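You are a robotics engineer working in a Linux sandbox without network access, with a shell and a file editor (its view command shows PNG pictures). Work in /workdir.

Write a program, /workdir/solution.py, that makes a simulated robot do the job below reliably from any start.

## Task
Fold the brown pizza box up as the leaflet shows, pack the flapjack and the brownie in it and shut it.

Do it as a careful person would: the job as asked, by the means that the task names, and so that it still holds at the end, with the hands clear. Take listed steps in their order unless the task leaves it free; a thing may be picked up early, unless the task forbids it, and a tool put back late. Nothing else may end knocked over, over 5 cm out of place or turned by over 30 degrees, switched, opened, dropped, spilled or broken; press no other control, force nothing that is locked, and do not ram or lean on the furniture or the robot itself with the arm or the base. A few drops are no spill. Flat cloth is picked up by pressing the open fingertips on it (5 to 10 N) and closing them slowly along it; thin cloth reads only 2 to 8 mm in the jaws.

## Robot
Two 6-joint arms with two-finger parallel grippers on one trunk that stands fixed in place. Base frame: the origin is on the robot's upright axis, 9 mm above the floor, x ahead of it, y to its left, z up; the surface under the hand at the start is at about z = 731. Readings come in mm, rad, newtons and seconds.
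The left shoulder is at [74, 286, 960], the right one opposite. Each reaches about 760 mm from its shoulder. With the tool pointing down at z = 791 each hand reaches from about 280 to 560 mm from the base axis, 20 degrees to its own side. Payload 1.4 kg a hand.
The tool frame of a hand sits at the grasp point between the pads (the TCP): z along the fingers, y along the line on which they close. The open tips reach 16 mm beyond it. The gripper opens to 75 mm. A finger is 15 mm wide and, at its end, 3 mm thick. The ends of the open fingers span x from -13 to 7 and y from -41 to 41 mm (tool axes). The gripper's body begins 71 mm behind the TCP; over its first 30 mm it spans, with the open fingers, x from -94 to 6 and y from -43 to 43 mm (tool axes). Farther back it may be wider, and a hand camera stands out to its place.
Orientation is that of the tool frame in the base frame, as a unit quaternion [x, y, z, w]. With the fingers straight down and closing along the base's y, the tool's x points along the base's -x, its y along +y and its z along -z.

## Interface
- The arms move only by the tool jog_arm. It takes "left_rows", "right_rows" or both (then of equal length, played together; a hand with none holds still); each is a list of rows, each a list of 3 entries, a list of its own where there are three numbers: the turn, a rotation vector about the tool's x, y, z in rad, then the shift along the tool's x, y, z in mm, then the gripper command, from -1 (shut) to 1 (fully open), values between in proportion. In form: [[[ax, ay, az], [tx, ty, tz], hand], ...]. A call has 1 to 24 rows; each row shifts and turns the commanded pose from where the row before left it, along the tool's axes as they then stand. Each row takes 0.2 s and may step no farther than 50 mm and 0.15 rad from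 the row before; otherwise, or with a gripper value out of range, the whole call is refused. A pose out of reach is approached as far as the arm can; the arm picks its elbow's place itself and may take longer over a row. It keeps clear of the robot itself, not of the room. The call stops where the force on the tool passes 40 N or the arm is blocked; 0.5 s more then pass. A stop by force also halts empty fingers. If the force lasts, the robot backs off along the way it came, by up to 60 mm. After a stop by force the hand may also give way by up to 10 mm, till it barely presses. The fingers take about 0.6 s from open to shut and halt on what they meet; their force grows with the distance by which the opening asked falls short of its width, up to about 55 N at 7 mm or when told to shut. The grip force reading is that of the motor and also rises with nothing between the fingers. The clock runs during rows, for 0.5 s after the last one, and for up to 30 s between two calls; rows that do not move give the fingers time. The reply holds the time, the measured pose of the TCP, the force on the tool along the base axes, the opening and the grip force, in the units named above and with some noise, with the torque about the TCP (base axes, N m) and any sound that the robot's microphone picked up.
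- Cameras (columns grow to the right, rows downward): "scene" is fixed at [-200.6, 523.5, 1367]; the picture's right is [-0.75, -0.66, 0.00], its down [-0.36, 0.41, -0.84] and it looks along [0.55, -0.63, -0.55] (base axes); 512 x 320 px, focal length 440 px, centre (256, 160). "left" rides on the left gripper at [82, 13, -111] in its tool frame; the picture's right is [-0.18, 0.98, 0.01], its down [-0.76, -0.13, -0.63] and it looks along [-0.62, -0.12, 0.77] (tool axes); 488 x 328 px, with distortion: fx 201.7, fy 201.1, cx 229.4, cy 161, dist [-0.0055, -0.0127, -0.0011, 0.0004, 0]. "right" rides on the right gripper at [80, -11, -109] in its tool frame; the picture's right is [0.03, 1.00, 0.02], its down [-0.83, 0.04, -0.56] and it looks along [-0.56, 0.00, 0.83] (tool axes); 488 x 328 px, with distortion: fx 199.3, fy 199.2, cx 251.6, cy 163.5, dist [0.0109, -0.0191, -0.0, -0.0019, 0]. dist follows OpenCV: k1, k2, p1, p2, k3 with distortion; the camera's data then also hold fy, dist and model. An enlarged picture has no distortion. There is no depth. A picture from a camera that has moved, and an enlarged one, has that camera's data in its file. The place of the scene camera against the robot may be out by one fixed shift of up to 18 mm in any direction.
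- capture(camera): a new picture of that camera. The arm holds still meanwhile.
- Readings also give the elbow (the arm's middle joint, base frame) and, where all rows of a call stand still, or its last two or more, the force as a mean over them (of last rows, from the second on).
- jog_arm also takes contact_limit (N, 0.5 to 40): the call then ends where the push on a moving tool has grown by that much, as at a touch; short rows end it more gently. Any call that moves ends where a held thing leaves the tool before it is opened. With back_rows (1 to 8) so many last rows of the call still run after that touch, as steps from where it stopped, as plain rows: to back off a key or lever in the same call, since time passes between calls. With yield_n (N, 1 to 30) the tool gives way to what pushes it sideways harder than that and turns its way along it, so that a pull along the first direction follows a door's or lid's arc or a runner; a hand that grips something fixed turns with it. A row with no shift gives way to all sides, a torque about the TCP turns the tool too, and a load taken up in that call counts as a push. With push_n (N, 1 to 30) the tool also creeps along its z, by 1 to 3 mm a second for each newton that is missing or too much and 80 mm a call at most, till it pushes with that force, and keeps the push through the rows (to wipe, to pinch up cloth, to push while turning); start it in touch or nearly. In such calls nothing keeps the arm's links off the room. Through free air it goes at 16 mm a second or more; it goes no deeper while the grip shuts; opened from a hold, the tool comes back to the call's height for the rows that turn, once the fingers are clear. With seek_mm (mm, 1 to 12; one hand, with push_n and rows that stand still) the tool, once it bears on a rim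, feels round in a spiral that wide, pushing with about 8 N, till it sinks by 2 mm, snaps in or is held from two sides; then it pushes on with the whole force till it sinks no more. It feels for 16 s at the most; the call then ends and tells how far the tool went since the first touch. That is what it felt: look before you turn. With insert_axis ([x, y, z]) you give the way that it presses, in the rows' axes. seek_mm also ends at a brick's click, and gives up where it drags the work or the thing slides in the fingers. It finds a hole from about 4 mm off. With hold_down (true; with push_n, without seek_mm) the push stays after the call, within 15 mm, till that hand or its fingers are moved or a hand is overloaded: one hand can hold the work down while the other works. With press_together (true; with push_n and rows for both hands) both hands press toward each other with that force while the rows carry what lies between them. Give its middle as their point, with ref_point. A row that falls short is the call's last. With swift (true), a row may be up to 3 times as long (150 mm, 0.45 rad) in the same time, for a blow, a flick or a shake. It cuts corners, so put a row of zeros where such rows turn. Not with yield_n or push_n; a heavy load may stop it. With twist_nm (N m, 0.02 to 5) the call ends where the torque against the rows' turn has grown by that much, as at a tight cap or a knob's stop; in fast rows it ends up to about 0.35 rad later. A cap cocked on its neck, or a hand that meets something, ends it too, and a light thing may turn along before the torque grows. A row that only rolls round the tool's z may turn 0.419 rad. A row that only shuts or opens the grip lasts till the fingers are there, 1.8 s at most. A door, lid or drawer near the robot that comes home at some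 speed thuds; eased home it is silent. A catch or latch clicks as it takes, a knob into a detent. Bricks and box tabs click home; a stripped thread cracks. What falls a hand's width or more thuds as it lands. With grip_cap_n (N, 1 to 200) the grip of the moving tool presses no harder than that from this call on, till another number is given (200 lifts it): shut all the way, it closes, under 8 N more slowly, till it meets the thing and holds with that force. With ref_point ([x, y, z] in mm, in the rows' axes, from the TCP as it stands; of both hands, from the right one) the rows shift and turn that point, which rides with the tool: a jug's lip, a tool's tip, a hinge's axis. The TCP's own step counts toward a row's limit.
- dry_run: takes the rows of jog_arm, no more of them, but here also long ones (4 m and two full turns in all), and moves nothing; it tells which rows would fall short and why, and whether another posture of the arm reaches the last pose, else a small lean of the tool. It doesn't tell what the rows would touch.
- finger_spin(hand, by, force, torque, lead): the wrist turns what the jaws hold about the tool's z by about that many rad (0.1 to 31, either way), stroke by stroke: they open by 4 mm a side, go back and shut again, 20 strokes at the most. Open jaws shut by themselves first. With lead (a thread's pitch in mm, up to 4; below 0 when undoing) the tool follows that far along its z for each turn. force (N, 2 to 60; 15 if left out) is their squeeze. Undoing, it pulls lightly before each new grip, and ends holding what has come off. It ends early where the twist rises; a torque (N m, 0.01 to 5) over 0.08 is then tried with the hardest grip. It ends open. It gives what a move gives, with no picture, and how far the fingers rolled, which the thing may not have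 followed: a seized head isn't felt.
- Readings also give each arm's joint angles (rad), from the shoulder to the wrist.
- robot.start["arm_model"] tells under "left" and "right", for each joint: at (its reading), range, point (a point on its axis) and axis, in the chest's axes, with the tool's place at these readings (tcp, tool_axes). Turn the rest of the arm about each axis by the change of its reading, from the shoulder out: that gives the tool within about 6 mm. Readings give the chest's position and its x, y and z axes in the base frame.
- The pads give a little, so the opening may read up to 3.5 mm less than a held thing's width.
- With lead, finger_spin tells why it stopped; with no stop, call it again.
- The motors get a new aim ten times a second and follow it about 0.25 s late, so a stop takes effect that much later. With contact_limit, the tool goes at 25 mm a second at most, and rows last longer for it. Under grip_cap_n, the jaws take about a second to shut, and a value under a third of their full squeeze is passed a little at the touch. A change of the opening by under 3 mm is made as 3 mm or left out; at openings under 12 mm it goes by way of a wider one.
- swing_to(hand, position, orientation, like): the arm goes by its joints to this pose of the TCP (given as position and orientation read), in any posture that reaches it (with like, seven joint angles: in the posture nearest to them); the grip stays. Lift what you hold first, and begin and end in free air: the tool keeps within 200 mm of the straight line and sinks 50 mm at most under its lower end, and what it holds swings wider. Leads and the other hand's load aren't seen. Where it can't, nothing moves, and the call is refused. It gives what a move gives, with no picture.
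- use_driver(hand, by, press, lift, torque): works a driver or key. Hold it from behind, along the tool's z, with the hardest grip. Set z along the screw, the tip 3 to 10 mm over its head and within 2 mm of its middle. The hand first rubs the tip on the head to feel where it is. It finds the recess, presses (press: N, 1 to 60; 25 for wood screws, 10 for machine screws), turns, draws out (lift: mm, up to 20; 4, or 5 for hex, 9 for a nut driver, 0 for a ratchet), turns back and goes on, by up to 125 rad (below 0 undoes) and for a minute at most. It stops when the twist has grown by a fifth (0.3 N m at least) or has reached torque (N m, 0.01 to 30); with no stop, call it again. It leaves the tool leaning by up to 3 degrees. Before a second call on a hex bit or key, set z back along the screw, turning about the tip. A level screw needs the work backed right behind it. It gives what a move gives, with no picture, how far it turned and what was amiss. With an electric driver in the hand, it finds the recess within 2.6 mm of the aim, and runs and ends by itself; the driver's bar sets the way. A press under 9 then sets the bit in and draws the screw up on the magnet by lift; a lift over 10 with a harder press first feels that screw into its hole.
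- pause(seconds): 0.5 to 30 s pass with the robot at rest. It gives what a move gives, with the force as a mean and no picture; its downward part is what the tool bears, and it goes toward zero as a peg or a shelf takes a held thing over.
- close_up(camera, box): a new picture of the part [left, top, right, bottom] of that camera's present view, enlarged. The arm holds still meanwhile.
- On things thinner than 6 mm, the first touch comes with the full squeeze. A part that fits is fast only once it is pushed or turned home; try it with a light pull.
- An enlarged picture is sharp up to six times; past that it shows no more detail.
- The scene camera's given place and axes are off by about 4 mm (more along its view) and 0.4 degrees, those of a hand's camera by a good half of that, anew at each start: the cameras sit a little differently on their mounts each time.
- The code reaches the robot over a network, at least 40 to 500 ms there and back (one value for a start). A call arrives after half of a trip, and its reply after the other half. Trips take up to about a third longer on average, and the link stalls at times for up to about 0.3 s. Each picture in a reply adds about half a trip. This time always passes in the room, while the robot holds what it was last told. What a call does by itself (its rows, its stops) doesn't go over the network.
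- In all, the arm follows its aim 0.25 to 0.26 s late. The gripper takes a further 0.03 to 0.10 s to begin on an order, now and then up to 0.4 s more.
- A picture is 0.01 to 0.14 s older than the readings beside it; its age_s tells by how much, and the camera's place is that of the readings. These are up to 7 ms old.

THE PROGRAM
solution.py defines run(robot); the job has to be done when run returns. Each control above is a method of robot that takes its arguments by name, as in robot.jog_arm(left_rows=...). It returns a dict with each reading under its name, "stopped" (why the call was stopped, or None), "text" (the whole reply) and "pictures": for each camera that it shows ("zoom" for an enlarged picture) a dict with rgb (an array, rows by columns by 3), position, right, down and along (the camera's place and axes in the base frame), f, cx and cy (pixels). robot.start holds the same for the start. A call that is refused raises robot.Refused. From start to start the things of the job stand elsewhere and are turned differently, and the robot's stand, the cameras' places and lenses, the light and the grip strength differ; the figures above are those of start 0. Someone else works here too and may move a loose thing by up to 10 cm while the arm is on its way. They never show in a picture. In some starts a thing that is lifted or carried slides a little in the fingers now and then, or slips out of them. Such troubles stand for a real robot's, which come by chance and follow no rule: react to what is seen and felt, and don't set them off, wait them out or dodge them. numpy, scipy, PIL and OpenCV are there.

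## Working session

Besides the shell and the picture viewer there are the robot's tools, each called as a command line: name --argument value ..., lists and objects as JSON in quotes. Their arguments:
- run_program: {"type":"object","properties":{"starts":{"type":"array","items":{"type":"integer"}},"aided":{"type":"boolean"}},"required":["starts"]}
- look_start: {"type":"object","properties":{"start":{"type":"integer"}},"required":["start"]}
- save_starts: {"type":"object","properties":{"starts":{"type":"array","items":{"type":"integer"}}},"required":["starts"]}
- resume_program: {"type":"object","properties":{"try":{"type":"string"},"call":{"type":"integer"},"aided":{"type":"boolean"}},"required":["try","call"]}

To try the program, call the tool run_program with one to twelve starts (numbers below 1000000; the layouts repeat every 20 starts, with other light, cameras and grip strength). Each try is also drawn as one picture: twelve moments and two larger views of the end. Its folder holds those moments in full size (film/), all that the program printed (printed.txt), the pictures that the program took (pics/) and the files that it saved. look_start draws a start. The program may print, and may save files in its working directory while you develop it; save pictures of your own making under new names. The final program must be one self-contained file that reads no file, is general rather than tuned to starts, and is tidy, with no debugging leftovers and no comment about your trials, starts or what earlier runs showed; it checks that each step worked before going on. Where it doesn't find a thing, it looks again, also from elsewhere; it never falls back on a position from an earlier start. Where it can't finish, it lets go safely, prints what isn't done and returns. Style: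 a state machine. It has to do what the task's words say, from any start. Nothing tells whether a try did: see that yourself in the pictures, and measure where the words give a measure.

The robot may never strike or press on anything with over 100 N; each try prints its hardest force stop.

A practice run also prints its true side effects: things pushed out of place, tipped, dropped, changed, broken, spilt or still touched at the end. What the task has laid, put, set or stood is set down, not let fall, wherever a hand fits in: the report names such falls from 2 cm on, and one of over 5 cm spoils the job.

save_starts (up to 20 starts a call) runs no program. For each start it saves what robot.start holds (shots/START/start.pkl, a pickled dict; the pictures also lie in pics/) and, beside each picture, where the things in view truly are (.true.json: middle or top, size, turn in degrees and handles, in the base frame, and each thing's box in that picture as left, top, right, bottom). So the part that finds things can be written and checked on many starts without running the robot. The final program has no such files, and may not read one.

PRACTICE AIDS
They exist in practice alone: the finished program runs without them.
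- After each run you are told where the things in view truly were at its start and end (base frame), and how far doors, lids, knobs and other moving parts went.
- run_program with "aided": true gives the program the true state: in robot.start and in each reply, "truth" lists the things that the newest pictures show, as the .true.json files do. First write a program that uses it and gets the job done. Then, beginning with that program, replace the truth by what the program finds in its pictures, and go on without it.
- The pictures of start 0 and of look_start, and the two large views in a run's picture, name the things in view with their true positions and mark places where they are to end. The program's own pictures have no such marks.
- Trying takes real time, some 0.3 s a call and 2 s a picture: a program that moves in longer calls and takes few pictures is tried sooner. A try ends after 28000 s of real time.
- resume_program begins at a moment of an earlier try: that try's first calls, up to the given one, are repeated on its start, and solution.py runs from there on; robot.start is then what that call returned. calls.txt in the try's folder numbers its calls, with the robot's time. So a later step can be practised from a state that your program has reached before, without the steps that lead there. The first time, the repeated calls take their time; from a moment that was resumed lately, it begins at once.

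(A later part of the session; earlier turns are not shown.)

```bash
cd /workdir && cat dev/box.py dev/belief.py dev/dbg.py; cat d.sh
```

```text
from kin import *  #DEV
from scipy.spatial import ConvexHull

# The blank, in mm, lying flat: u runs across it, v toward its front, from the middle of its floor.
CARD = 3.0
SIDE_U, SIDE_END = 86.5, 134.5
FLOOR_V, EAR_V = 91.5, 88.3
TOP_V, INNER_V, INNER_END = 139.5, 146.5, 192.0
LID_V, FLAP_V, FLAP_END = -139.7, -313.0, -352.6
WING_U, WING_END = 82.4, 121.9


def across(*corners):
    """Outline that is symmetric across the blank, from its corners on the +u side."""
    return list(corners) + [(-u, v) for u, v in reversed(corners)]


def blank_panels():
    """name: (parent, point on the crease, direction from the crease into the panel, outline)."""
    panels = {
        "floor": (None, None, None, across((SIDE_U, -FLOOR_V), (SIDE_U, FLOOR_V))),
        "front": ("floor", (0, FLOOR_V), (0, 1), across((SIDE_U, FLOOR_V), (87.8, 97), (87.8, TOP_V))),
        "top": ("front", (0, TOP_V), (0, 1), across((83.5, TOP_V), (83.5, INNER_V))),
        "inner": ("top", (0, INNER_V), (0, 1), across(
            (83.5, INNER_V), (80, INNER_END), (64.5, INNER_END), (63.5, 195), (31.5, 195), (30.5, INNER_END))),
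        "back": ("floor", (0, -FLOOR_V), (0, -1), across((SIDE_U, -FLOOR_V), (SIDE_U, LID_V))),
        "lid": ("back", (0, LID_V), (0, -1), across((WING_U, LID_V), (WING_U, FLAP_V))),
        "flap": ("lid", (0, FLAP_V), (0, -1), across((77, FLAP_V), (65.5, FLAP_END))),
    }
    for tag, s in (("+", 1), ("-", -1)):
        def mirrored(*corners):
            return [(s * u, v) for u, v in corners]
        panels["side" + tag] = ("floor", (s * SIDE_U, 0), (s, 0), mirrored(
            (SIDE_U, -EAR_V), (SIDE_END, -EAR_V), (SIDE_END, EAR_V), (SIDE_U, EAR_V)))
        panels["front ear" + tag] = ("side" + tag, (s * 111, EAR_V), (0, 1), mirrored(
            (90, EAR_V), (90, 147.5), (122.5, 147.5), (132.6, 128), (132.6, EAR_V)))
        panels["back ear" + tag] = ("side" + tag, (s * 111, -EAR_V), (0, -1), mirrored(
            (90, -EAR_V), (90, -143.3), (122.5, -143.3), (132.6, -124), (132.6, -EAR_V)))
        panels["wing" + tag] = ("lid", (s * WING_U, -240), (s, 0), mirrored(
            (WING_U, -146.5), (90.5, -148), (100, -154.5), (108, -165), (WING_END, -190), (WING_END, -291),
            (WING_U, -306)))
    return panels


PANELS = blank_panels()
CREASES = [name for name in PANELS if name != "floor"]
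HULLS = {name: ConvexHull(panel[3]).equations for name, panel in PANELS.items()}


def depth_of(name):
    """How far a panel reaches from its crease, without tabs."""
    _, point, direction, outline = PANELS[name]
    return np.sort((np.array(outline) - point) @ direction)[-5 if name == "inner" else -1]


def panel_frames(angles):
    """Where each panel of the flat blank goes when the creases stand at these angles (degrees)."""
    frames = {"floor": np.eye(4)}
    for name in CREASES:
        parent, point, (du, dv), _ = PANELS[name]
        hinge = about(np.array([*point, CARD / 2]), (dv, -du, 0), np.radians(angles.get(name, 0.0)))
        frames[name] = frames[parent] @ hinge
    return frames


def carried_by(creases):
    """The panels that move when these creases bend."""
    moved = []
    for name in CREASES:
        if name in creases or PANELS[name][0] in moved:
            moved.append(name)
    return moved


def camera_frame(picture):
    axes = np.array([picture["right"], picture["down"], picture["along"]]).T
    return frame(Rotation.from_matrix(axes).as_matrix(), picture["position"])


def to_pixels(picture, points):
    """Pixel columns and rows of points that are given in the camera's own axes."""
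    xy = points[..., :2] / np.maximum(points[..., 2:], 1.0)
    if picture.get("dist") is not None:
        k1, k2, p1, p2, k3 = picture["dist"]
        x, y = xy[..., 0], xy[..., 1]
        r2 = np.minimum(x * x + y * y, 2.6)
        gain = 1 + r2 * (k1 + r2 * (k2 + r2 * k3))
        xy = np.stack([x * gain + 2 * p1 * x * y + p2 * (r2 + 2 * x * x),
                       y * gain + p1 * (r2 + 2 * y * y) + 2 * p2 * x * y], -1)
    return xy * [picture["f"], picture.get("fy", picture["f"])] + [picture["cx"] - 0.5, picture["cy"] - 0.5]
from arm import *  #DEV
from see import *  #DEV

TABLE = 740.0       # the table's height by definition; the true one shows in the arms' fitted errors
JITTER = np.diag([0.002] * 3 + [0.5] * 3) ** 2


class Belief:
    """What is known of the box and of the arms' errors; every sight of the box improves both."""

    def __init__(self, start):
        self.left, self.right = self.arms = Arm("left", start), Arm("right", start)
        self.angles, self.worked = dict.fromkeys(CREASES, 0.0), []
        self.places, self.drifts, self.sights = [np.zeros(3)], [(np.zeros(3), np.array([500, 500, 3.0]))], []
        self.covariance = np.diag(np.r_[ERROR_SPREAD, ERROR_SPREAD, 0, 0, 0] ** 2)

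    def box(self, epoch=-1):
        return lying(*self.places[epoch], TABLE)

    def box_moved(self, by_mm, by_rad, to=None):
        """Notes that the box may now be so far from where it was, or from where it was taken to."""
        self.places.append(np.array(self.places[-1] if to is None else to, float))
        spread = np.array([by_mm, by_mm, by_rad])
        self.drifts.append((self.places[-1] - self.places[-2], 3 * spread))
        grow = np.eye(len(self.covariance))
        grow = np.vstack([grow, grow[-3:]])
        self.covariance = grow @ self.covariance @ grow.T
        self.covariance[-3:, -3:] += np.diag(spread ** 2)

    def expect(self, angles):
        """Notes that some creases are about to be bent, and where they should come to rest."""
        self.worked = [name for name in CREASES if name in angles or name in self.worked]
        self.angles = {**self.angles, **angles}

    def predict(self, arm, q, strain, epoch):
        """Hand pose in the box's axes, and its change (hand axes) with every unknown."""
        T, slopes = arm.corrected(q, strain, slopes=True)
        B, count = self.box(epoch), len(ERROR_MEAN)
        H = np.zeros((6, len(self.covariance)))
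        first = count * self.arms.index(arm)
        H[:, first:first + count] = slopes
        back, first = T[:3, :3].T, 2 * count + 3 * epoch
        H[3:, first:first + 2] = -back[:, :2]
        H[:, first + 2] = -np.r_[back[:, 2], back @ np.cross([0, 0, 1], T[:3, 3] - B[:3, 3])]
        return inverse(B) @ T, H

    def adjust(self):
        """Fits the arms' errors and the box's places to all sights so far."""
        count, size = len(ERROR_MEAN), len(self.covariance)
        links = np.eye(size)
        links[2 * count + 3:, 2 * count:-3] -= np.eye(size - 2 * count - 3)
        mean = np.concatenate([ERROR_MEAN, ERROR_MEAN] + [d[0] for d in self.drifts])
        weight = np.concatenate([ERROR_SPREAD, ERROR_SPREAD] + [d[1] for d in self.drifts]) ** -2.0
        for sweep in range(4):
            x = np.concatenate([self.left.errors, self.right.errors] + self.places)
            normal, pull = links.T * weight @ links, links.T * weight @ (mean - links @ x)
            for arm, q, strain, epoch, seen, information in self.sights:
                T, H = self.predict(arm, q, strain, epoch)
                miss = twist(inverse(T) @ seen)
                trust = H.T @ information / (1 + (miss @ information @ miss / 20 if sweep > 1 else 0))
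                normal, pull = normal + trust @ H, pull + trust @ miss
            self.covariance = np.linalg.inv(normal)
            x = x + self.covariance @ pull
            self.left.errors, self.right.errors = x[:count], x[count:2 * count]
            self.places = list(x[2 * count:].reshape(-1, 3))

    def measure(self, arm, picture, place=None):
        """Fits the box to a picture from a hand's camera, starting where it should be or at another place."""
        T, H = self.predict(arm, arm.q, arm.strain(), len(self.places) - 1)
        prior = 2 * H @ self.covariance @ H.T + 9 * JITTER
        if place is not None:
            T = inverse(lying(*place, TABLE)) @ self.box() @ T
        record(self, picture, T, arm.lens, prior, self.angles, self.worked)  #DEV
        return fit_box(picture, T, arm.lens, prior, self.angles, self.worked), T, prior

    def take_in(self, arm, picture):
        """Learns from a picture. If it shows the box, gives the camera's pose in the box's axes."""
        fit, T, prior = self.measure(arm, picture)
        report(self, arm, picture, fit)  #DEV
        if len(fit.match) < 16 or fit.match.mean() < 0.38 or fit.weakest < 0.28:
            return None
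        if fit.shift @ np.linalg.solve(prior, fit.shift) > 8:
            self.box_moved(8, 0.04)
        gained = np.linalg.inv(fit.covariance) - 0.9 * np.linalg.inv(prior)
        shift = np.linalg.solve(gained, np.linalg.solve(fit.covariance, fit.shift))
        self.sights.append((arm, arm.q, arm.strain(), len(self.places) - 1, T @ shifted(shift),
                            np.linalg.inv(np.linalg.inv(gained) + JITTER)))
        self.adjust()
        return T @ shifted(fit.shift) @ arm.lens
from truth import *  #DEV
from viz import *  #DEV
from job import *  #DEV
import pickle, os, copy, time, zlib, base64, io, traceback
np.set_printoptions(precision=1, suppress=True, linewidth=200)
_DBG={'n':0,'txt':[],'robot':None,'rec':[],'base':0,'troubles':0}
CK=None; OPT={}
def now():
    R=_DBG['robot']; return _DBG['base']+len(R.log)-1 if R else 0
def debug(*a):
    _DBG['txt'].append(' '.join(map(str,('[%d]'%now(),)+a)))
    if _DBG['robot'] is None: print(_DBG['txt'][-1])
class Log:
    def __init__(s,robot): s.r=robot; s.start=robot.start; s.Refused=robot.Refused; s.log=[('start',{},robot.start)]; s.truth=truth_of(robot.start); s.t=0
    def __getattr__(s,n):
        if n.startswith('__'): raise AttributeError(n)
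        def f(**k):
            r=getattr(s.r,n)(**k)
            if n=='dry_run': s.dry=r['text']
            s.log.append((n,k,{**r,'pictures':{},'wall':time.time(),'cpu':time.process_time()})); s.truth=truth_of(r) or s.truth; s.t=r.get('time_s',s.t); return r
        return f
def _strip(o):
    if isinstance(o,dict): return {k:(np.zeros_like(v) if k=='rgb' else _strip(v)) for k,v in o.items()}
    return o
class _P(pickle.Pickler):
    def persistent_id(s,o):
        if isinstance(o,Log): return 'robot'
        if callable(o) and hasattr(o,'__name__') and globals().get(o.__name__) is o and o.__module__==Log.__module__: return o.__name__
class _U(pickle.Unpickler):
    def persistent_load(s,p): return _DBG['robot'] if p=='robot' else globals()[p]
def save(state,name):
    R=_DBG['robot']
    if R is None: return
    f=io.BytesIO(); _P(f).dump((state,_strip(R.start),now(),_DBG.get('B0')))
    open('%s_%d.ck'%(name,now()),'wb').write(base64.b64encode(zlib.compress(f.getvalue())))
def restore():
    R=_DBG['robot']
    if CK is None: return None
    state,start,_DBG['base'],_DBG['B0']=_U(io.BytesIO(zlib.decompress(base64.b64decode(CK)))).load()
    if R: R.start=start
    return state
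class Stop(Exception): pass
def turn_begins(job):
    R=_DBG['robot']; name=job.STATES[job.state][0]
    debug('==',name,job.turns,'t=%.0f'%(R.t if R else 0))
    if job.rig.things: save(job,name)
    if job.turns>OPT.get('turns',99): raise Stop
def stage_done(job):
    snap(job.rig,(0,-60,30),300,job.STATES[job.state-1][0])
    if job.STATES[job.state-1][0]==OPT.get('until'): raise Stop
def troubled(e):
    debug('! TROUBLE',str(e)[:200],[f.name for f in traceback.extract_tb(e.__traceback__)[1:]]); _DBG['troubles']+=1
    if _DBG['troubles']>OPT.get('troubles',6): raise Stop
def run(robot):
    robot=_DBG['robot']=Log(robot)
    try: main(robot)
    except Stop: pass
    finally:
        L=robot.log; debug('end t=%.0f wall=%.0f cpu=%.0f'%(robot.t,L[-1][2]['wall']-L[1][2]['wall'],L[-1][2]['cpu']),time.strftime('%H:%M:%S',time.gmtime(L[1][2]['wall'])))
        pickle.dump(L,open('log.pkl','wb')); open('debug.txt','w').write('\n'.join(_DBG['txt'])+'\n')
        for k in range(0,len(_DBG['rec']),16): pickle.dump(_DBG['rec'][k:k+16],open('rec%02d.pkl'%(k//16),'wb'))
def main(robot):
    job=restore() or Job(robot)
    if 'only' in OPT: job.STATES=[s for s in Job.STATES if s[0] in OPT['only'].split(',')]
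    if CK: job.turns=0; job.rig.worked=list(getattr(job.rig,'worked',[])); job.choices={}; job.rig.chosen=Counter()
    if 'do' in OPT: exec(OPT['do'])
    job.run()
def truth():
    R=_DBG['robot']; t=R.truth if R else {}
    return true_box(t) if 'floor' in t else (None,{n:x['now'] for n,x in t.items() if 'now' in x})
def record(rig,picture,*args,kind='box'):
    R=_DBG['robot']; P={k:v for k,v in picture.items() if k not in('log','free','drawn','bars')}
    _DBG['rec'].append(dict(kind=kind,call=now(),picture=P,args=copy.deepcopy(args),truth=R.truth,box=rig.box()))
def place_of(B): return np.r_[B[:2,3],np.degrees(np.arctan2(B[1,0],B[0,0]))]
def report(rig,arm,picture,f):
    B,ang=truth(); _DBG.setdefault('ang',{}).update(ang)
    debug('look',arm.side[0],'%d/%.2f'%(len(f.match),f.match.mean() if len(f.match) else 0),'%.2f'%f.weakest,'d',np.degrees(np.linalg.norm(f.shift[:3])).round(1),np.linalg.norm(f.shift[3:]).round(1),place_of(rig.box()).round(),'' if B is None else (place_of(B)-place_of(rig.box())).round())
def shape_report(rig,views):
    ang=_DBG['ang']; _DBG['rec'].append(dict(kind='shape',call=now(),views=[({k:v for k,v in p.items() if k not in('log','free','drawn')},c) for p,_,c in views],ang=dict(ang),found=dict(rig.angles),worked=rig.worked))
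    debug('seen',place_of(rig.box()).round(),' '.join('%s %.0f(%.0f)'%(n,a,ang.get(n,np.nan)) for n,a in rig.angles.items() if n in rig.worked or abs(a-ang.get(n,a))>5 or abs(a-_DBG.get('was',{}).get(n,a))>5)); _DBG['was']=dict(rig.angles)
def bar_error(rig,top):
    t=_DBG['robot'].truth; B=truth()[0]; B=_DBG['Bl']=_DBG.get('Bl') if B is None else B
    E=[]
    for n in ('flapjack','brownie'):
        if n in t and B is not None:
            d=inverse(inverse(rig.box())@top)@inverse(B)@lying(*t[n]['centre'][:2],np.radians(t[n]['yaw']),t[n]['centre'][2]+10)
            E.append((np.linalg.norm(d[:3,3]),n,np.r_[d[:3,3],(place_of(d)[2]+90)%180-90]))
    return '%s %s'%min(E)[1:] if E else ''
def snap(rig,P,w=60,tag=''):
    if not _DBG['robot']: return
    s=rig.robot.start['pictures']['scene']; P=apply(rig.box(),P); c=apply(inverse(camera_frame(s)),P)
    x,y=to_pixels(s,c); w=w*s['f']/c[2]
    try: r=rig.robot.close_up(camera='scene',box=[max(0,int(x-w)),max(0,int(y-w*.625)),min(512,int(x+w)),min(320,int(y+w*.625))])
    except rig.robot.Refused: return
    im=r['pictures']['zoom']['rgb'][...,::-1]; im=(255*(im/255.)**.8).astype('uint8'); cv2.putText(im,'%d %s'%(now(),tag),(5,20),0,.6,(255,0,0),2); cv2.imwrite('sn%04d.jpg'%now(),im)
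def tell(rig,tag='',arm=None):
    if not _DBG['robot']: return
    B,ang=truth(); o=[watch(rig)]
    if B is not None: o+=['box',(place_of(B)-place_of(rig.box())).round(),'tilt',_DBG['robot'].truth['floor'].get('tilt')]
    if arm is not None:
        I=inverse(rig.box()); o+=['tip',apply(I@arm.pose(),TIP),'err',apply(I@arm.pose(),TIP)-apply(I@arm.goal(),TIP),'F',(I[:3,:3]@arm.force).round(),'w',arm.width]
    debug(tag,*o)
def watch(rig):
    if not _DBG['robot']: return ''
    ang=truth()[1]; names=list(rig.worked)
    if 'top' in names: names+=['side+','side-','front ear+','front ear-']
    if 'lid' in names: names+=['wing+','wing-']
    return ' '.join(('%.1f' if OPT.get('fine') else '%.0f')%ang.get(n,np.nan) for n in names)
#!/bin/bash
# d.sh run [grep -v pattern] : debug lines
d=$(ls -d runs/*$1|tail -1)
grep -v "${2:-xxxx}" $d/debug.txt | tr -s ' ' | sed "s/'//g; s/front ear/fe/g; s/back ear/be/g; s/\[ /[/g; s/\. / /g; s/\.\]/]/g; s/ \]/]/g" | cut -c1-220
```

```bash
cd /workdir && ./d.sh 059_start20 "look" | head -120
```

```text
[0] == survey 1 t=0
[15] lens right [-1.6 0.9 2.4]
[45] lens left [-0.1 -1.6 1.9]
[70] leaflet 512.0 -264.0 -6 0.25
[76] == sides 1 t=129
[76] ! choose ((side+, 0, 0, 1, 14), ((-40, 20), 115, 30, -1)) 0.8
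[99] loaded 0 box [8 0 -0] tilt 0 tip [109.6 -1.4 4.7] err [-7 -1.4 0.3] F [18 0 1] w 38.2
[101] follow 0 [2 14 0] [5.1 -7.7 -1.6] [-0.1 0.1] 2
[103] follow 0 [3.8 14 -0.2] [2.5 -7.7 -1.5] [-0.1 0.2] 5
[105] follow 1 [4.7 14 -0.4] [5 -8.2 -1.5] [-0.2 0.2] 12
[107] follow 1 [6.3 14 -0.6] [3.4 -8.2 -1.3] [-0.3 0.2] 14
[109] follow 2 [7.4 14 -0.8] [-51.2 -64.6 -8.2] [-0.7 0.7] 6
[111] follow 2 [8.2 14 -2] [-51.4 -64.6 -7.8] [-0.7 0.7] 6
[113] follow 2 [9 14 -2] [-51.4 -64.7 -7.9] [-0.7 0.7] 6
[115] follow 2 [9.8 14 -2] [-51.7 -64.7 -8] [-0.7 0.7] 6
[117] follow 2 [10.6 14 -2] [-52 -64.7 -7.6] [-0.7 0.7] 6
[119] follow 2 [11.3 14 -2] [-51.9 -65 -7.6] [-0.7 0.7] 6
[121] follow 2 [12 14 -2] [-52.3 -64.9 -7.8] [-0.7 0.7] 6
[141] seen [314 -229 -14] side+ 6(6)
[141] == sides 2 t=212
[141] ! choose ((side+, 0, 10, 1, 14), ((-40, 35), 115, 30, -1)) 1.3
[162] loaded 6 box [9 1 -0] tilt 0 tip [108.5 5.3 5.7] err [-8.3 0.4 0.5] F [18 -0 0] w 38.2
[164] follow 0 [2 16 0] [-0.7 -9.2 0.5] [-0 0.1] 14
[166] follow 1 [2.4 16 0.1] [4 -9.9 0.4] [-0.1 0.1] 18
[168] follow 1 [4.1 16 0.1] [-0.4 -9.8 0.3] [-0.1 0.1] 24
[170] follow 2 [4.7 16 0.2] [-0.9 -9.8 0.3] [-0.2 -0] 36
[172] follow 3 [5.1 16 0.2] [-38 -46.7 -4.8] [-0.1 0] 135
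[174] follow 4 [5.3 16 -0.5] [-37.9 -40.2 -5.3] [-0.2 0] 137
[194] seen [314 -229 -14] side+ 79(76)
[194] == sides 3 t=287
[194] ! place pry_up [314 -229 -14] [380 -160 -4] 2.2 2
[194] ! choose [(side+, 0, 0, 1, -2)] 0.0
[221] seen [378 -159 -4] side+ 76(76)
[221] == sides 4 t=321
[221] ! choose ((side-, 0, -30, -1, 10), ((40, 35), 90, 30, -1)) 2.4
[246] loaded 0 box [9 1 -0] tilt 0 tip [-106.4 2.2 7] err [2.9 -2.2 0.1] F [-15 -3 12] w 52.9
[248] follow 0 [2 14 0] [1.9 -3.9 2] [0 0] 6
[250] follow 1 [2.5 14 0.6] [5.5 -5 4.3] [0.6 -0.3] 12
[252] follow 1 [3.4 14 1.7] [5 -5.2 4.2] [0.6 -0.3] 13
[254] follow 2 [4.2 14 2] [6.5 -5.2 4.3] [0.6 -0.1] 24
[256] follow 2 [5 14 2] [6.2 -5.4 4.3] [0.6 -0.1] 24
[258] follow 2 [5.7 14 2] [4.9 -5.2 4.4] [0.7 -0.1] 26
[260] follow 3 [6.3 14 2] [8.5 -5.6 4.5] [0.7 -0.1] 34
[262] follow 3 [7.1 14 2] [7.7 -5.5 4.5] [0.7 -0.1] 35
[264] follow 3 [7.9 14 2] [6 -5.2 4.6] [0.8 -0] 37
[266] follow 3 [8.4 14 2] [5.7 -5.3 4.5] [0.8 -0] 37
[268] follow 3 [9 14 2] [5 -5.3 4.6] [0.8 -0] 38
[270] follow 4 [9.5 14 2] [7.4 -5.1 4.7] [0.9 -0] 47
[272] follow 4 [10.1 14 2] [1.1 -3.9 4.5] [0.9 0] 55
[288] seen [380 -159 -3] side- 42(42)
[288] == sides 5 t=394
[288] ! choose ((side+, -55, 10, 1, 12), ((-45, 60), 65, 15, 1)) 0.8
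[309] follow 0 [4.2 0 0] [-8.6 -9.9 1] [-0.1 -0.1] 102
[311] follow 2 [3.7 0 0.1] [-1.5 -8 -0.2] [-0.4 -0.1] 116
[313] follow 3 [3.6 0 0.1] [3.2 -8.3 0] [-0.4 -0.1] 122
[315] follow 4 [4 0 0.1] [5.3 -8.9 -0.1] [-0.4 -0.1] 134
[317] follow 4 [4.9 0 0.1] [4.9 -8.7 -0.1] [-0.4 -0.1] 135
[319] follow 4 [5.6 0 0.1] [4.8 -8.7 -0.2] [-0.4 -0.1] 135
[321] follow 4 [6.4 0 0] [4.8 -8.5 -0.2] [-0.4 -0.1] 135
[323] follow 4 [7.1 0 0] [4.5 -8.3 -0.2] [-0.4 -0.1] 135
[325] follow 4 [7.8 0 -0] [4.3 -8.2 -0.2] [-0.4 -0.1] 135
[327] follow 4 [8.4 0 -0] [3.9 -8 -0.5] [-0.4 -0.1] 136
[327] bent side+ 136
[343] seen [378 -160 -4] side+ 79(81)
[343] == sides 6 t=514
[343] end t=514 wall=731 cpu=26 22:43:40
```

```bash
cd /workdir && ./d.sh 059_start27 "look" | head -120
```

```text
[0] == survey 1 t=0
[18] lens right [3.3 0.3 -0.6]
[50] lens left [-2.8 -4.4 -0.5]
[77] leaflet 480.0 -328.0 4 0.22
[85] == sides 1 t=153
[85] ! choose ((side+, 0, 20, -1, 10), ((-40, 35), 140, 45, -1)) 2.7
[108] loaded 0 box [-6 3 -0] tilt 0 tip [101.3 0.2 6] err [-7.9 -4.5 -0.3] F [14 -0 1] w 52.9
[110] follow 0 [2 14 0] [5 -6.7 -3.8] [-0 0.2] 2
[112] follow 0 [3.6 14 -0.4] [2 -6.4 -3.6] [-0.1 0.1] 6
[114] follow 1 [4.3 14 -0.8] [6.4 -10 -5.3] [-0.1 0.2] 11
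[116] follow 1 [6.9 14 -1.4] [-43.6 -104.9 -13.8] [0.1 -0.1] -0
[118] follow 1 [12 14 -2] [-66.5 -125.1 -16.6] [0.1 -0.1] 0
[132] seen [359 -202 -26] side+ 17(0)
[132] == sides 2 t=211
[132] ! choose ((side+, -55, 0, -1, 12), ((-45, 60), 90, 30, 1)) 0.9
[157] follow 0 [4.2 3 0] [1.4 0.6 -3.9] [-0.7 -0.1] 4
[159] follow 1 [4.5 3.1 -0.4] [-26.5 -30.8 -9.7] [-1.3 -0.6] 1
[161] follow 1 [4.1 0 -1.6] [-20.3 -23.3 -4.4] [-1.3 -0.6] 1
[163] follow 4 [3.6 0 -2] [-23.8 -5.8 4.3] [-1.2 -0.6] 1
[165] follow 7 [3 0 -1.5] [-17.4 6.7 5.3] [-1.2 -0.6] 1
[167] follow 8 [3 1 -0.9] [-12.3 4.3 5.4] [-1.2 -0.6] 1
[167] bent side+ 1
[185] seen [356 -202 -27] side+ 8(1)
[185] == sides 3 t=332
[185] ! choose ((side+, 0, 10, -1, 14), ((-40, 35), 140, 30, -1)) 1.4
[210] loaded 1 box [-6 3 0] tilt 0 tip [109.2 2.8 6.5] err [-7.4 -2.1 1.1] F [20 3 1] w 38.1
[212] follow 0 [2 16 0] [2 -6 -1] [0 0] 5
[214] follow 1 [2.5 16 -0.1] [8.8 -9.5 -2.6] [-0.2 -0] 8
[216] follow 1 [4.9 16 -0.4] [5.7 -8.6 -2.2] [-0.3 -0] 11
[218] follow 1 [6.5 16 -0.6] [3.6 -8.8 -2.8] [-0.3 0] 13
[220] follow 1 [7.6 16 -0.9] [3.2 -7.8 -2.2] [-0.4 0.1] 14
[222] follow 2 [8.5 16 -1.2] [-26 -27.9 -3.2] [-0.3 -0] 81
[224] follow 4 [7.8 16 -1.5] [-59.3 -39.8 -7.1] [-0.5 -0] 67
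[240] seen [356 -202 -27] side+ 68(67)
[240] == sides 4 t=397
[240] ! choose ((side+, -55, 20, 1, 12), ((-45, 60), 40, 0, -1)) 1.0
[259] follow 0 [4.2 0 0] [-6.2 -4.9 -1.9] [0 0] 80
[261] follow 1 [3.6 0 -0.3] [-5.5 -3.5 -2.5] [0 0] 98
[263] follow 2 [3.1 0 -0.8] [-0.5 -2.6 -2.4] [0 0] 104
[265] follow 3 [3.1 0 -1.2] [4.3 -3.1 -2.3] [0 0] 110
[267] follow 4 [3.4 0 -1.6] [6.3 -3.4 -2.5] [0 0] 121
[269] follow 4 [4.1 0 -2] [5 -3 -2.3] [0 0] 123
[271] follow 5 [4.7 0 -2] [6.6 -3.3 -2.1] [0.1 0] 135
[273] follow 5 [5.6 0 -2] [6.1 -3.6 -1.6] [0.1 0] 136
[275] follow 5 [6.5 0 -2] [5.8 -3.4 -1.6] [0.1 0] 136
[277] follow 5 [7.3 0 -2] [5.2 -3.1 -1.6] [0.1 0] 137
[279] follow 5 [8.1 0 -2] [4.7 -2.6 -1.7] [0.1 0] 137
[279] bent side+ 137
[302] seen [355 -201 -28] side+ 84(83)
[302] == sides 5 t=626
[302] ! place pry_up [355 -201 -28] [380 -200 -8] 2.9 3
[302] ! choose [(side+, 0, 0, -1, -2)] 0.0
[335] seen [377 -198 -8] side+ 80(82)
[335] == sides 6 t=662
[335] end t=662 wall=1274 cpu=27 22:43:45
```

```bash
cd /workdir && cat /tmp/calls.py; cat dev/truth.py; ./d.sh 059_start29 "look" | grep -v "follow . .*-[0-9][0-9]\.[0-9] -[0-9][0-9]" | head -60; ls runs/059_start29/*.ck
```

```text
import sys,pickle,glob,numpy as np
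sys.path.insert(0,'/workdir/dev')
from truth import *
from scipy.spatial.transform import Rotation
np.set_printoptions(precision=1,suppress=True,linewidth=200)
def show(run,a,b,side='right',base=0):
    L=pickle.load(open(sorted(glob.glob('/workdir/runs/*'+run))[-1]+'/log.pkl','rb'))
    for i in range(a,b+1):
        n,k,r=L[i-base]
        if n not in('jog_arm','pause'): continue
        t=truth_of(r); B,ang=true_box(t) if t and 'floor' in t else (None,{})
        R=Rotation.from_quat(r[side+'_orientation']).as_matrix()
        p=np.array(r[side+'_position'])+R@[0,0,16]
        print(i,len(k.get(side+'_rows',[])),'tip',p,'lean',np.degrees(R[:2,2]),'F',np.array(r.get(side+'_mean force',r[side+'_wrist_force'])),'w',r[side+'_gripper_width'],'g',r[side+'_gripper_force'],'box',None if B is None else np.r_[B[:2,3],np.degrees(np.arctan2(B[1,0],B[0,0]))],{n:round(x) for n,x in ang.items() if abs(x)>1})
if __name__=='__main__': show(sys.argv[1],int(sys.argv[2]),int(sys.argv[3]),*(sys.argv[4:5]),base=int(sys.argv[5]) if len(sys.argv)>5 else 0)
from box import *  #DEV
from scipy.optimize import least_squares
TN={'brown pizza box':'floor','front wall':'front','wall top':'top','inner wall':'inner','back wall':'back','lid':'lid','lid flap':'flap'}
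for a,b in (('left','+'),('right','-')):
    TN.update({a+' side':'side'+b,a+' front ear':'front ear'+b,a+' back ear':'back ear'+b,a+' lid wing':'wing'+b})
def truth_of(r):
    t=r.get('truth')
    if t is None: return {}
    t=t['things'] if isinstance(t,dict) else t
    return {TN.get(x['name'].replace('brown pizza box ',''),x['name']):x for x in t}
def true_box(t):
    b=t['floor']; ang={n:x['now'] for n,x in t.items() if 'now' in x}
    F=panel_frames(ang)
    piv={'wing+':(WING_U,-226.3),'wing-':(-WING_U,-226.3)}
    ok=[n for n in ang if PANELS[n][0]=='floor' or (PANELS[n][0] in ang and (PANELS[PANELS[n][0]][0] in ang or PANELS[PANELS[n][0]][0]=='floor'))]
    A=np.array([[0,0,1.5]]+[apply(F[n],[*piv.get(n,PANELS[n][1]),1.5]) for n in ok]);B=np.array([b['centre']]+[t[n]['pivot'] for n in ok])
    y0=np.radians(b['yaw']-180)
    f=lambda x:np.r_[(apply(frame(turn([0,0,x[3]]),x[:3]),A)-B).ravel(),(x[3]-y0)*50]
    x=least_squares(f,[*b['centre'],y0]).x
    return frame(turn([0,0,x[3]]),x[:3]),ang
[0] == survey 1 t=0
[17] lens right [-2.1 1.3 0.2]
[53] lens left [-3 -3.4 0.3]
[78] leaflet 580.0 -256.0 4 0.24
[84] == sides 1 t=147
[84] ! choose ((side+, 0, 20, 1, 14), ((-40, 20), 90, 30, -1)) 1.5
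[105] loaded 0 box [-3 3 -0] tilt 0 tip [110.5 2.2 6.9] err [-6.5 -2.6 0.8] F [13 -2 1] w 38.0
[107] follow 0 [2 14 0] [6.6 -8.4 -2.9] [-0.2 0.1] 0
[109] follow 0 [3.7 14 -0.4] [3.7 -6.2 -2.6] [-0.2 0.1] 3
[111] follow 1 [4.5 14 -0.8] [5.5 -8.7 -3] [-0.2 0.1] 11
[133] seen [372 -168 -7] side+ 12(0)
[133] == sides 2 t=226
[133] ! choose ((side+, 15, 20, 1, 14), ((-40, 20), 115, 30, -1)) 1.6
[152] loaded 0 box [-5 3 -0] tilt 0 tip [107.6 18.1 6.9] err [-9.4 -1.6 0.8] F [20 0 1] w 38.2
[154] follow 0 [2 16 0] [4.6 -10.3 -1.6] [-0.1 -0] 2
[156] follow 0 [3.6 16 -0.2] [3.7 -9.8 -1.4] [-0.1 -0] 3
[158] follow 0 [5 16 -0.4] [0.2 -9.5 -1] [-0.1 -0] 7
[180] seen [372 -167 -7] side+ 12(0)
[180] == sides 3 t=298
[180] ! choose ((side+, 0, 20, 1, 10), ((-40, 35), 90, 30, -1)) 1.8
[203] loaded 0 box [-5 3 -0] tilt 0 tip [100.8 2.8 6.4] err [-8.6 -2 0.3] F [14 -0 2] w 52.8
[205] follow 0 [2 13 0] [6.1 -8.5 -1.8] [-0.1 -0] 0
[207] follow 0 [3.7 13 -0.3] [3.6 -7.8 -1.4] [-0.2 -0] 3
[209] follow 1 [4.7 13 -0.5] [6.9 -10.8 -1.9] [-0.2 -0.1] 9
[211] follow 1 [7.2 13 -0.7] [3.4 -9.8 -2.1] [-0.3 -0] 13
[235] seen [372 -167 -8] side+ 12(0)
[235] == sides 4 t=373
[235] ! choose ((side+, 0, 30, 1, 14), ((-40, 35), 65, 15, 1)) 1.8
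[256] loaded -0 box [-5 3 -0] tilt 0 tip [108 2.2 8] err [-9.1 -2.2 1.1] F [19 -0 1] w 38.2
[258] follow 0 [2 18 0] [4.1 -9.9 -2.3] [-0.1 -0] 2
[260] follow 0 [3.3 18 -0.4] [3.6 -10.1 -1.7] [-0.1 -0.1] 2
[262] follow 0 [4.6 18 -0.7] [0.3 -9.8 -1.7] [-0.1 -0.1] 6
[264] follow 1 [5.2 18 -0.9] [4.9 -10.4 -2] [-0.1 -0.1] 10
[266] follow 1 [6.9 18 -1.3] [1.5 -10 -1.9] [-0.2 -0.1] 14
[290] seen [371 -168 -8] side+ 14(5)
[290] == sides 5 t=451
[290] ! choose ((side+, -55, 10, 1, 12), ((-45, 60), 65, 15, 1)) 0.8
[313] follow 0 [4.2 3 0] [-1.9 -2.2 -0.9] [-0.1 -0] 12
[315] follow 1 [3.7 2.8 -0.1] [3.7 -2.3 -2.4] [-0.9 -0.4] 20
[317] follow 2 [4.4 2.6 -0.4] [9.6 -4.9 -6] [-2.3 -1] 24
[319] follow 2 [5.7 2.1 -1.2] [8.6 -4.7 -6] [-2.3 -0.9] 25
[321] follow 2 [6.8 1.5 -2] [6.7 -3.9 -5.8] [-2.3 -0.9] 27
[323] follow 2 [7.7 1.1 -2] [4.1 -2.6 -5.7] [-2.4 -1] 31
[325] follow 3 [8.2 0.8 -2] [0.9 1.8 -5] [-2.4 -1] 51
[327] follow 4 [8.3 1.1 -2] [-18.6 -1.8 0.8] [-2.4 -1] 101
[329] follow 6 [6.7 0.6 -1.9] [-18.2 2.1 1] [-2.4 -1] 134
[331] follow 8 [5.1 1.1 -1.7] [3.1 2.6 2.3] [-2.4 -1] 135
[331] bent side+ 135
[349] seen [364 -169 -10] side+ 79(80)
[349] == sides 6 t=580
[349] end t=580 wall=828 cpu=26 22:43:40
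runs/059_start29/sides_133.ck
runs/059_start29/sides_180.ck
runs/059_start29/sides_235.ck
runs/059_start29/sides_290.ck
runs/059_start29/sides_349.ck
runs/059_start29/sides_84.ck
```

```bash
cd /workdir && sed -i 's/{n:round(x) for n,x in ang.items() if abs(x)>1}/{n:round(x,1) for n,x in ang.items() if abs(x)>0.15}/' /tmp/calls.py && python3 /tmp/calls.py 059_start29 96 115 | cut -c1-170; python3 /tmp/calls.py 059_start20 236 250 | cut -c1-170;  python3 /tmp/calls.py 059_start27 204 212 | cut -c1-170
```

```text
97 2 tip [ 493.1 -180.4  750.8] lean [-11.7  21.1] F [-9.  -0.3  1.9] w 37.0 g 0.3 box [ 367.3 -165.    -7.1] {}
99 2 tip [ 497.2 -179.9  753.6] lean [-11.2  21.3] F [-1.7 -0.6 -2.5] w 37.0 g 0.1 box [ 367.4 -165.    -7.1] {}
101 2 tip [ 495.4 -180.1  753.4] lean [-11.7  21.2] F [ 5.  -1.6 -2.6] w 37.0 g 0.0 box [ 367.4 -165.    -7.1] {}
103 11 tip [ 488.5 -181.2  746.7] lean [-11.1  20.9] F [10.5 -2.1  3.6] w 37.2 g 1.0 box [ 367.4 -165.    -7.1] {}
105 7 tip [ 479.8 -180.7  746.2] lean [-12.8  20.8] F [12.3 -3.2  0.6] w 38.0 g 5.5 box [ 367.4 -165.    -7.1] {}
107 4 tip [ 478.8 -180.5  746.8] lean [-13.   20.9] F [16.9 -3.1 -4.1] w 38.2 g 6.4 box [ 367.3 -165.    -7.2] {}
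109 3 tip [ 480.5 -180.3  750. ] lean [-12.8  21. ] F [16.1 -3.9 -4. ] w 38.2 g 6.2 box [ 367.2 -165.    -7.1] {'side+': 2.9}
111 5 tip [ 477.4 -180.4  756. ] lean [-12.8  20.8] F [20.2 -3.3 -3.8] w 38.4 g 7.3 box [ 367.2 -164.8   -7.2] {'side+': 11.2}
113 3 tip [ 384.6 -164.4  779.4] lean [-31.8  20.2] F [-0.1 -0.1  0.3] w 37.0 g 0.1 box [ 367.  -165.    -7.3] {}
115 6 tip [ 384.  -163.3  782.2] lean [-32.   20.9] F [-0.7 -1.  -3.6] w 36.8 g 0.0 box [ 367.  -165.    -7.4] {}
236 2 tip [ 272.2 -141.8  749.9] lean [11.9 29. ] F [-2.2  2.4 -5.3] w 52.0 g 0.1 box [ 386.7 -158.7   -4. ] {'side+': 76.1, 'front': 0.2, 'front ear+': -1.2, 'back ear-'
238 2 tip [ 271.7 -141.8  749.9] lean [11.9 29. ] F [-1.2  3.3 -5.7] w 52.0 g 0.1 box [ 386.7 -158.7   -4. ] {'side+': 76.1, 'front': 0.2, 'front ear+': -1.2, 'back ear-'
240 2 tip [ 267.1 -142.3  748.9] lean [11.3 29. ] F [ 1.4  3.4 -5.3] w 52.0 g 0.0 box [ 386.7 -158.7   -4. ] {'side+': 76.1, 'front': 0.2, 'front ear+': -1.2, 'back ear-'
242 2 tip [ 269.7 -142.4  749.9] lean [11.6 29. ] F [-1.6  2.6 -4.7] w 52.0 g 0.0 box [ 386.7 -158.7   -4. ] {'side+': 76.1, 'front': 0.2, 'front ear+': -1.2, 'back ear-'
244 11 tip [ 269.6 -144.4  740.9] lean [10.2 29. ] F [-8.  -4.  15.4] w 52.4 g 1.7 box [ 386.7 -158.7   -4. ] {'side+': 76.1, 'front': 0.2, 'front ear+': -1.2, 'back ear-
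246 7 tip [ 282.  -147.1  743. ] lean [12.6 28.5] F [-15.   -2.   12.4] w 52.9 g 5.1 box [ 386.6 -158.7   -4. ] {'side+': 76.1, 'front': 0.2, 'front ear+': -1.2, 'back ea
248 4 tip [ 283.1 -147.2  749.1] lean [12.6 28.3] F [-12.5   0.6  -8. ] w 53.3 g 6.8 box [ 386.7 -158.7   -4. ] {'side-': 5.8, 'side+': 76.1, 'front': 0.2, 'front ear+': 
250 5 tip [ 285.2 -149.9  754.6] lean [13.1 27.2] F [-14.1   1.6  -9.1] w 53.1 g 5.5 box [ 388.4 -159.5   -3.3] {'side-': 12.3, 'side+': 76.0, 'front': 0.2, 'front ear+':
204 2 tip [ 461.2 -251.4  752.8] lean [-10.1  15.2] F [ 0.5 -0.3 -3.5] w 37.0 g 0.0 box [ 350.  -199.4  -26.9] {'side+': 1.3, 'front ear+': 2.5}
206 2 tip [ 461.1 -250.8  755.3] lean [-9.8 15.4] F [10.7 -0.5 -2.4] w 37.0 g 0.1 box [ 350.  -199.4  -26.9] {'side+': 1.3, 'front ear+': 2.5}
208 11 tip [ 455.4 -248.6  747. ] lean [-9.7 15.6] F [12.4 -3.1  2.7] w 37.3 g 1.4 box [ 350.  -199.4  -26.9] {'side+': 1.3, 'front ear+': 2.5}
210 9 tip [ 444.1 -244.9  747.7] lean [-11.6  16. ] F [19.2 -6.1  0.7] w 38.1 g 6.4 box [ 350.  -199.4  -26.9] {'side+': 1.1, 'front ear+': 2.5}
212 4 tip [ 446.3 -244.4  752.3] lean [-11.6  16.1] F [11.5 -8.7 -3.8] w 38.3 g 7.0 box [ 349.9 -199.4  -26.9] {'side+': 4.9, 'front ear+': 1.2}
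```

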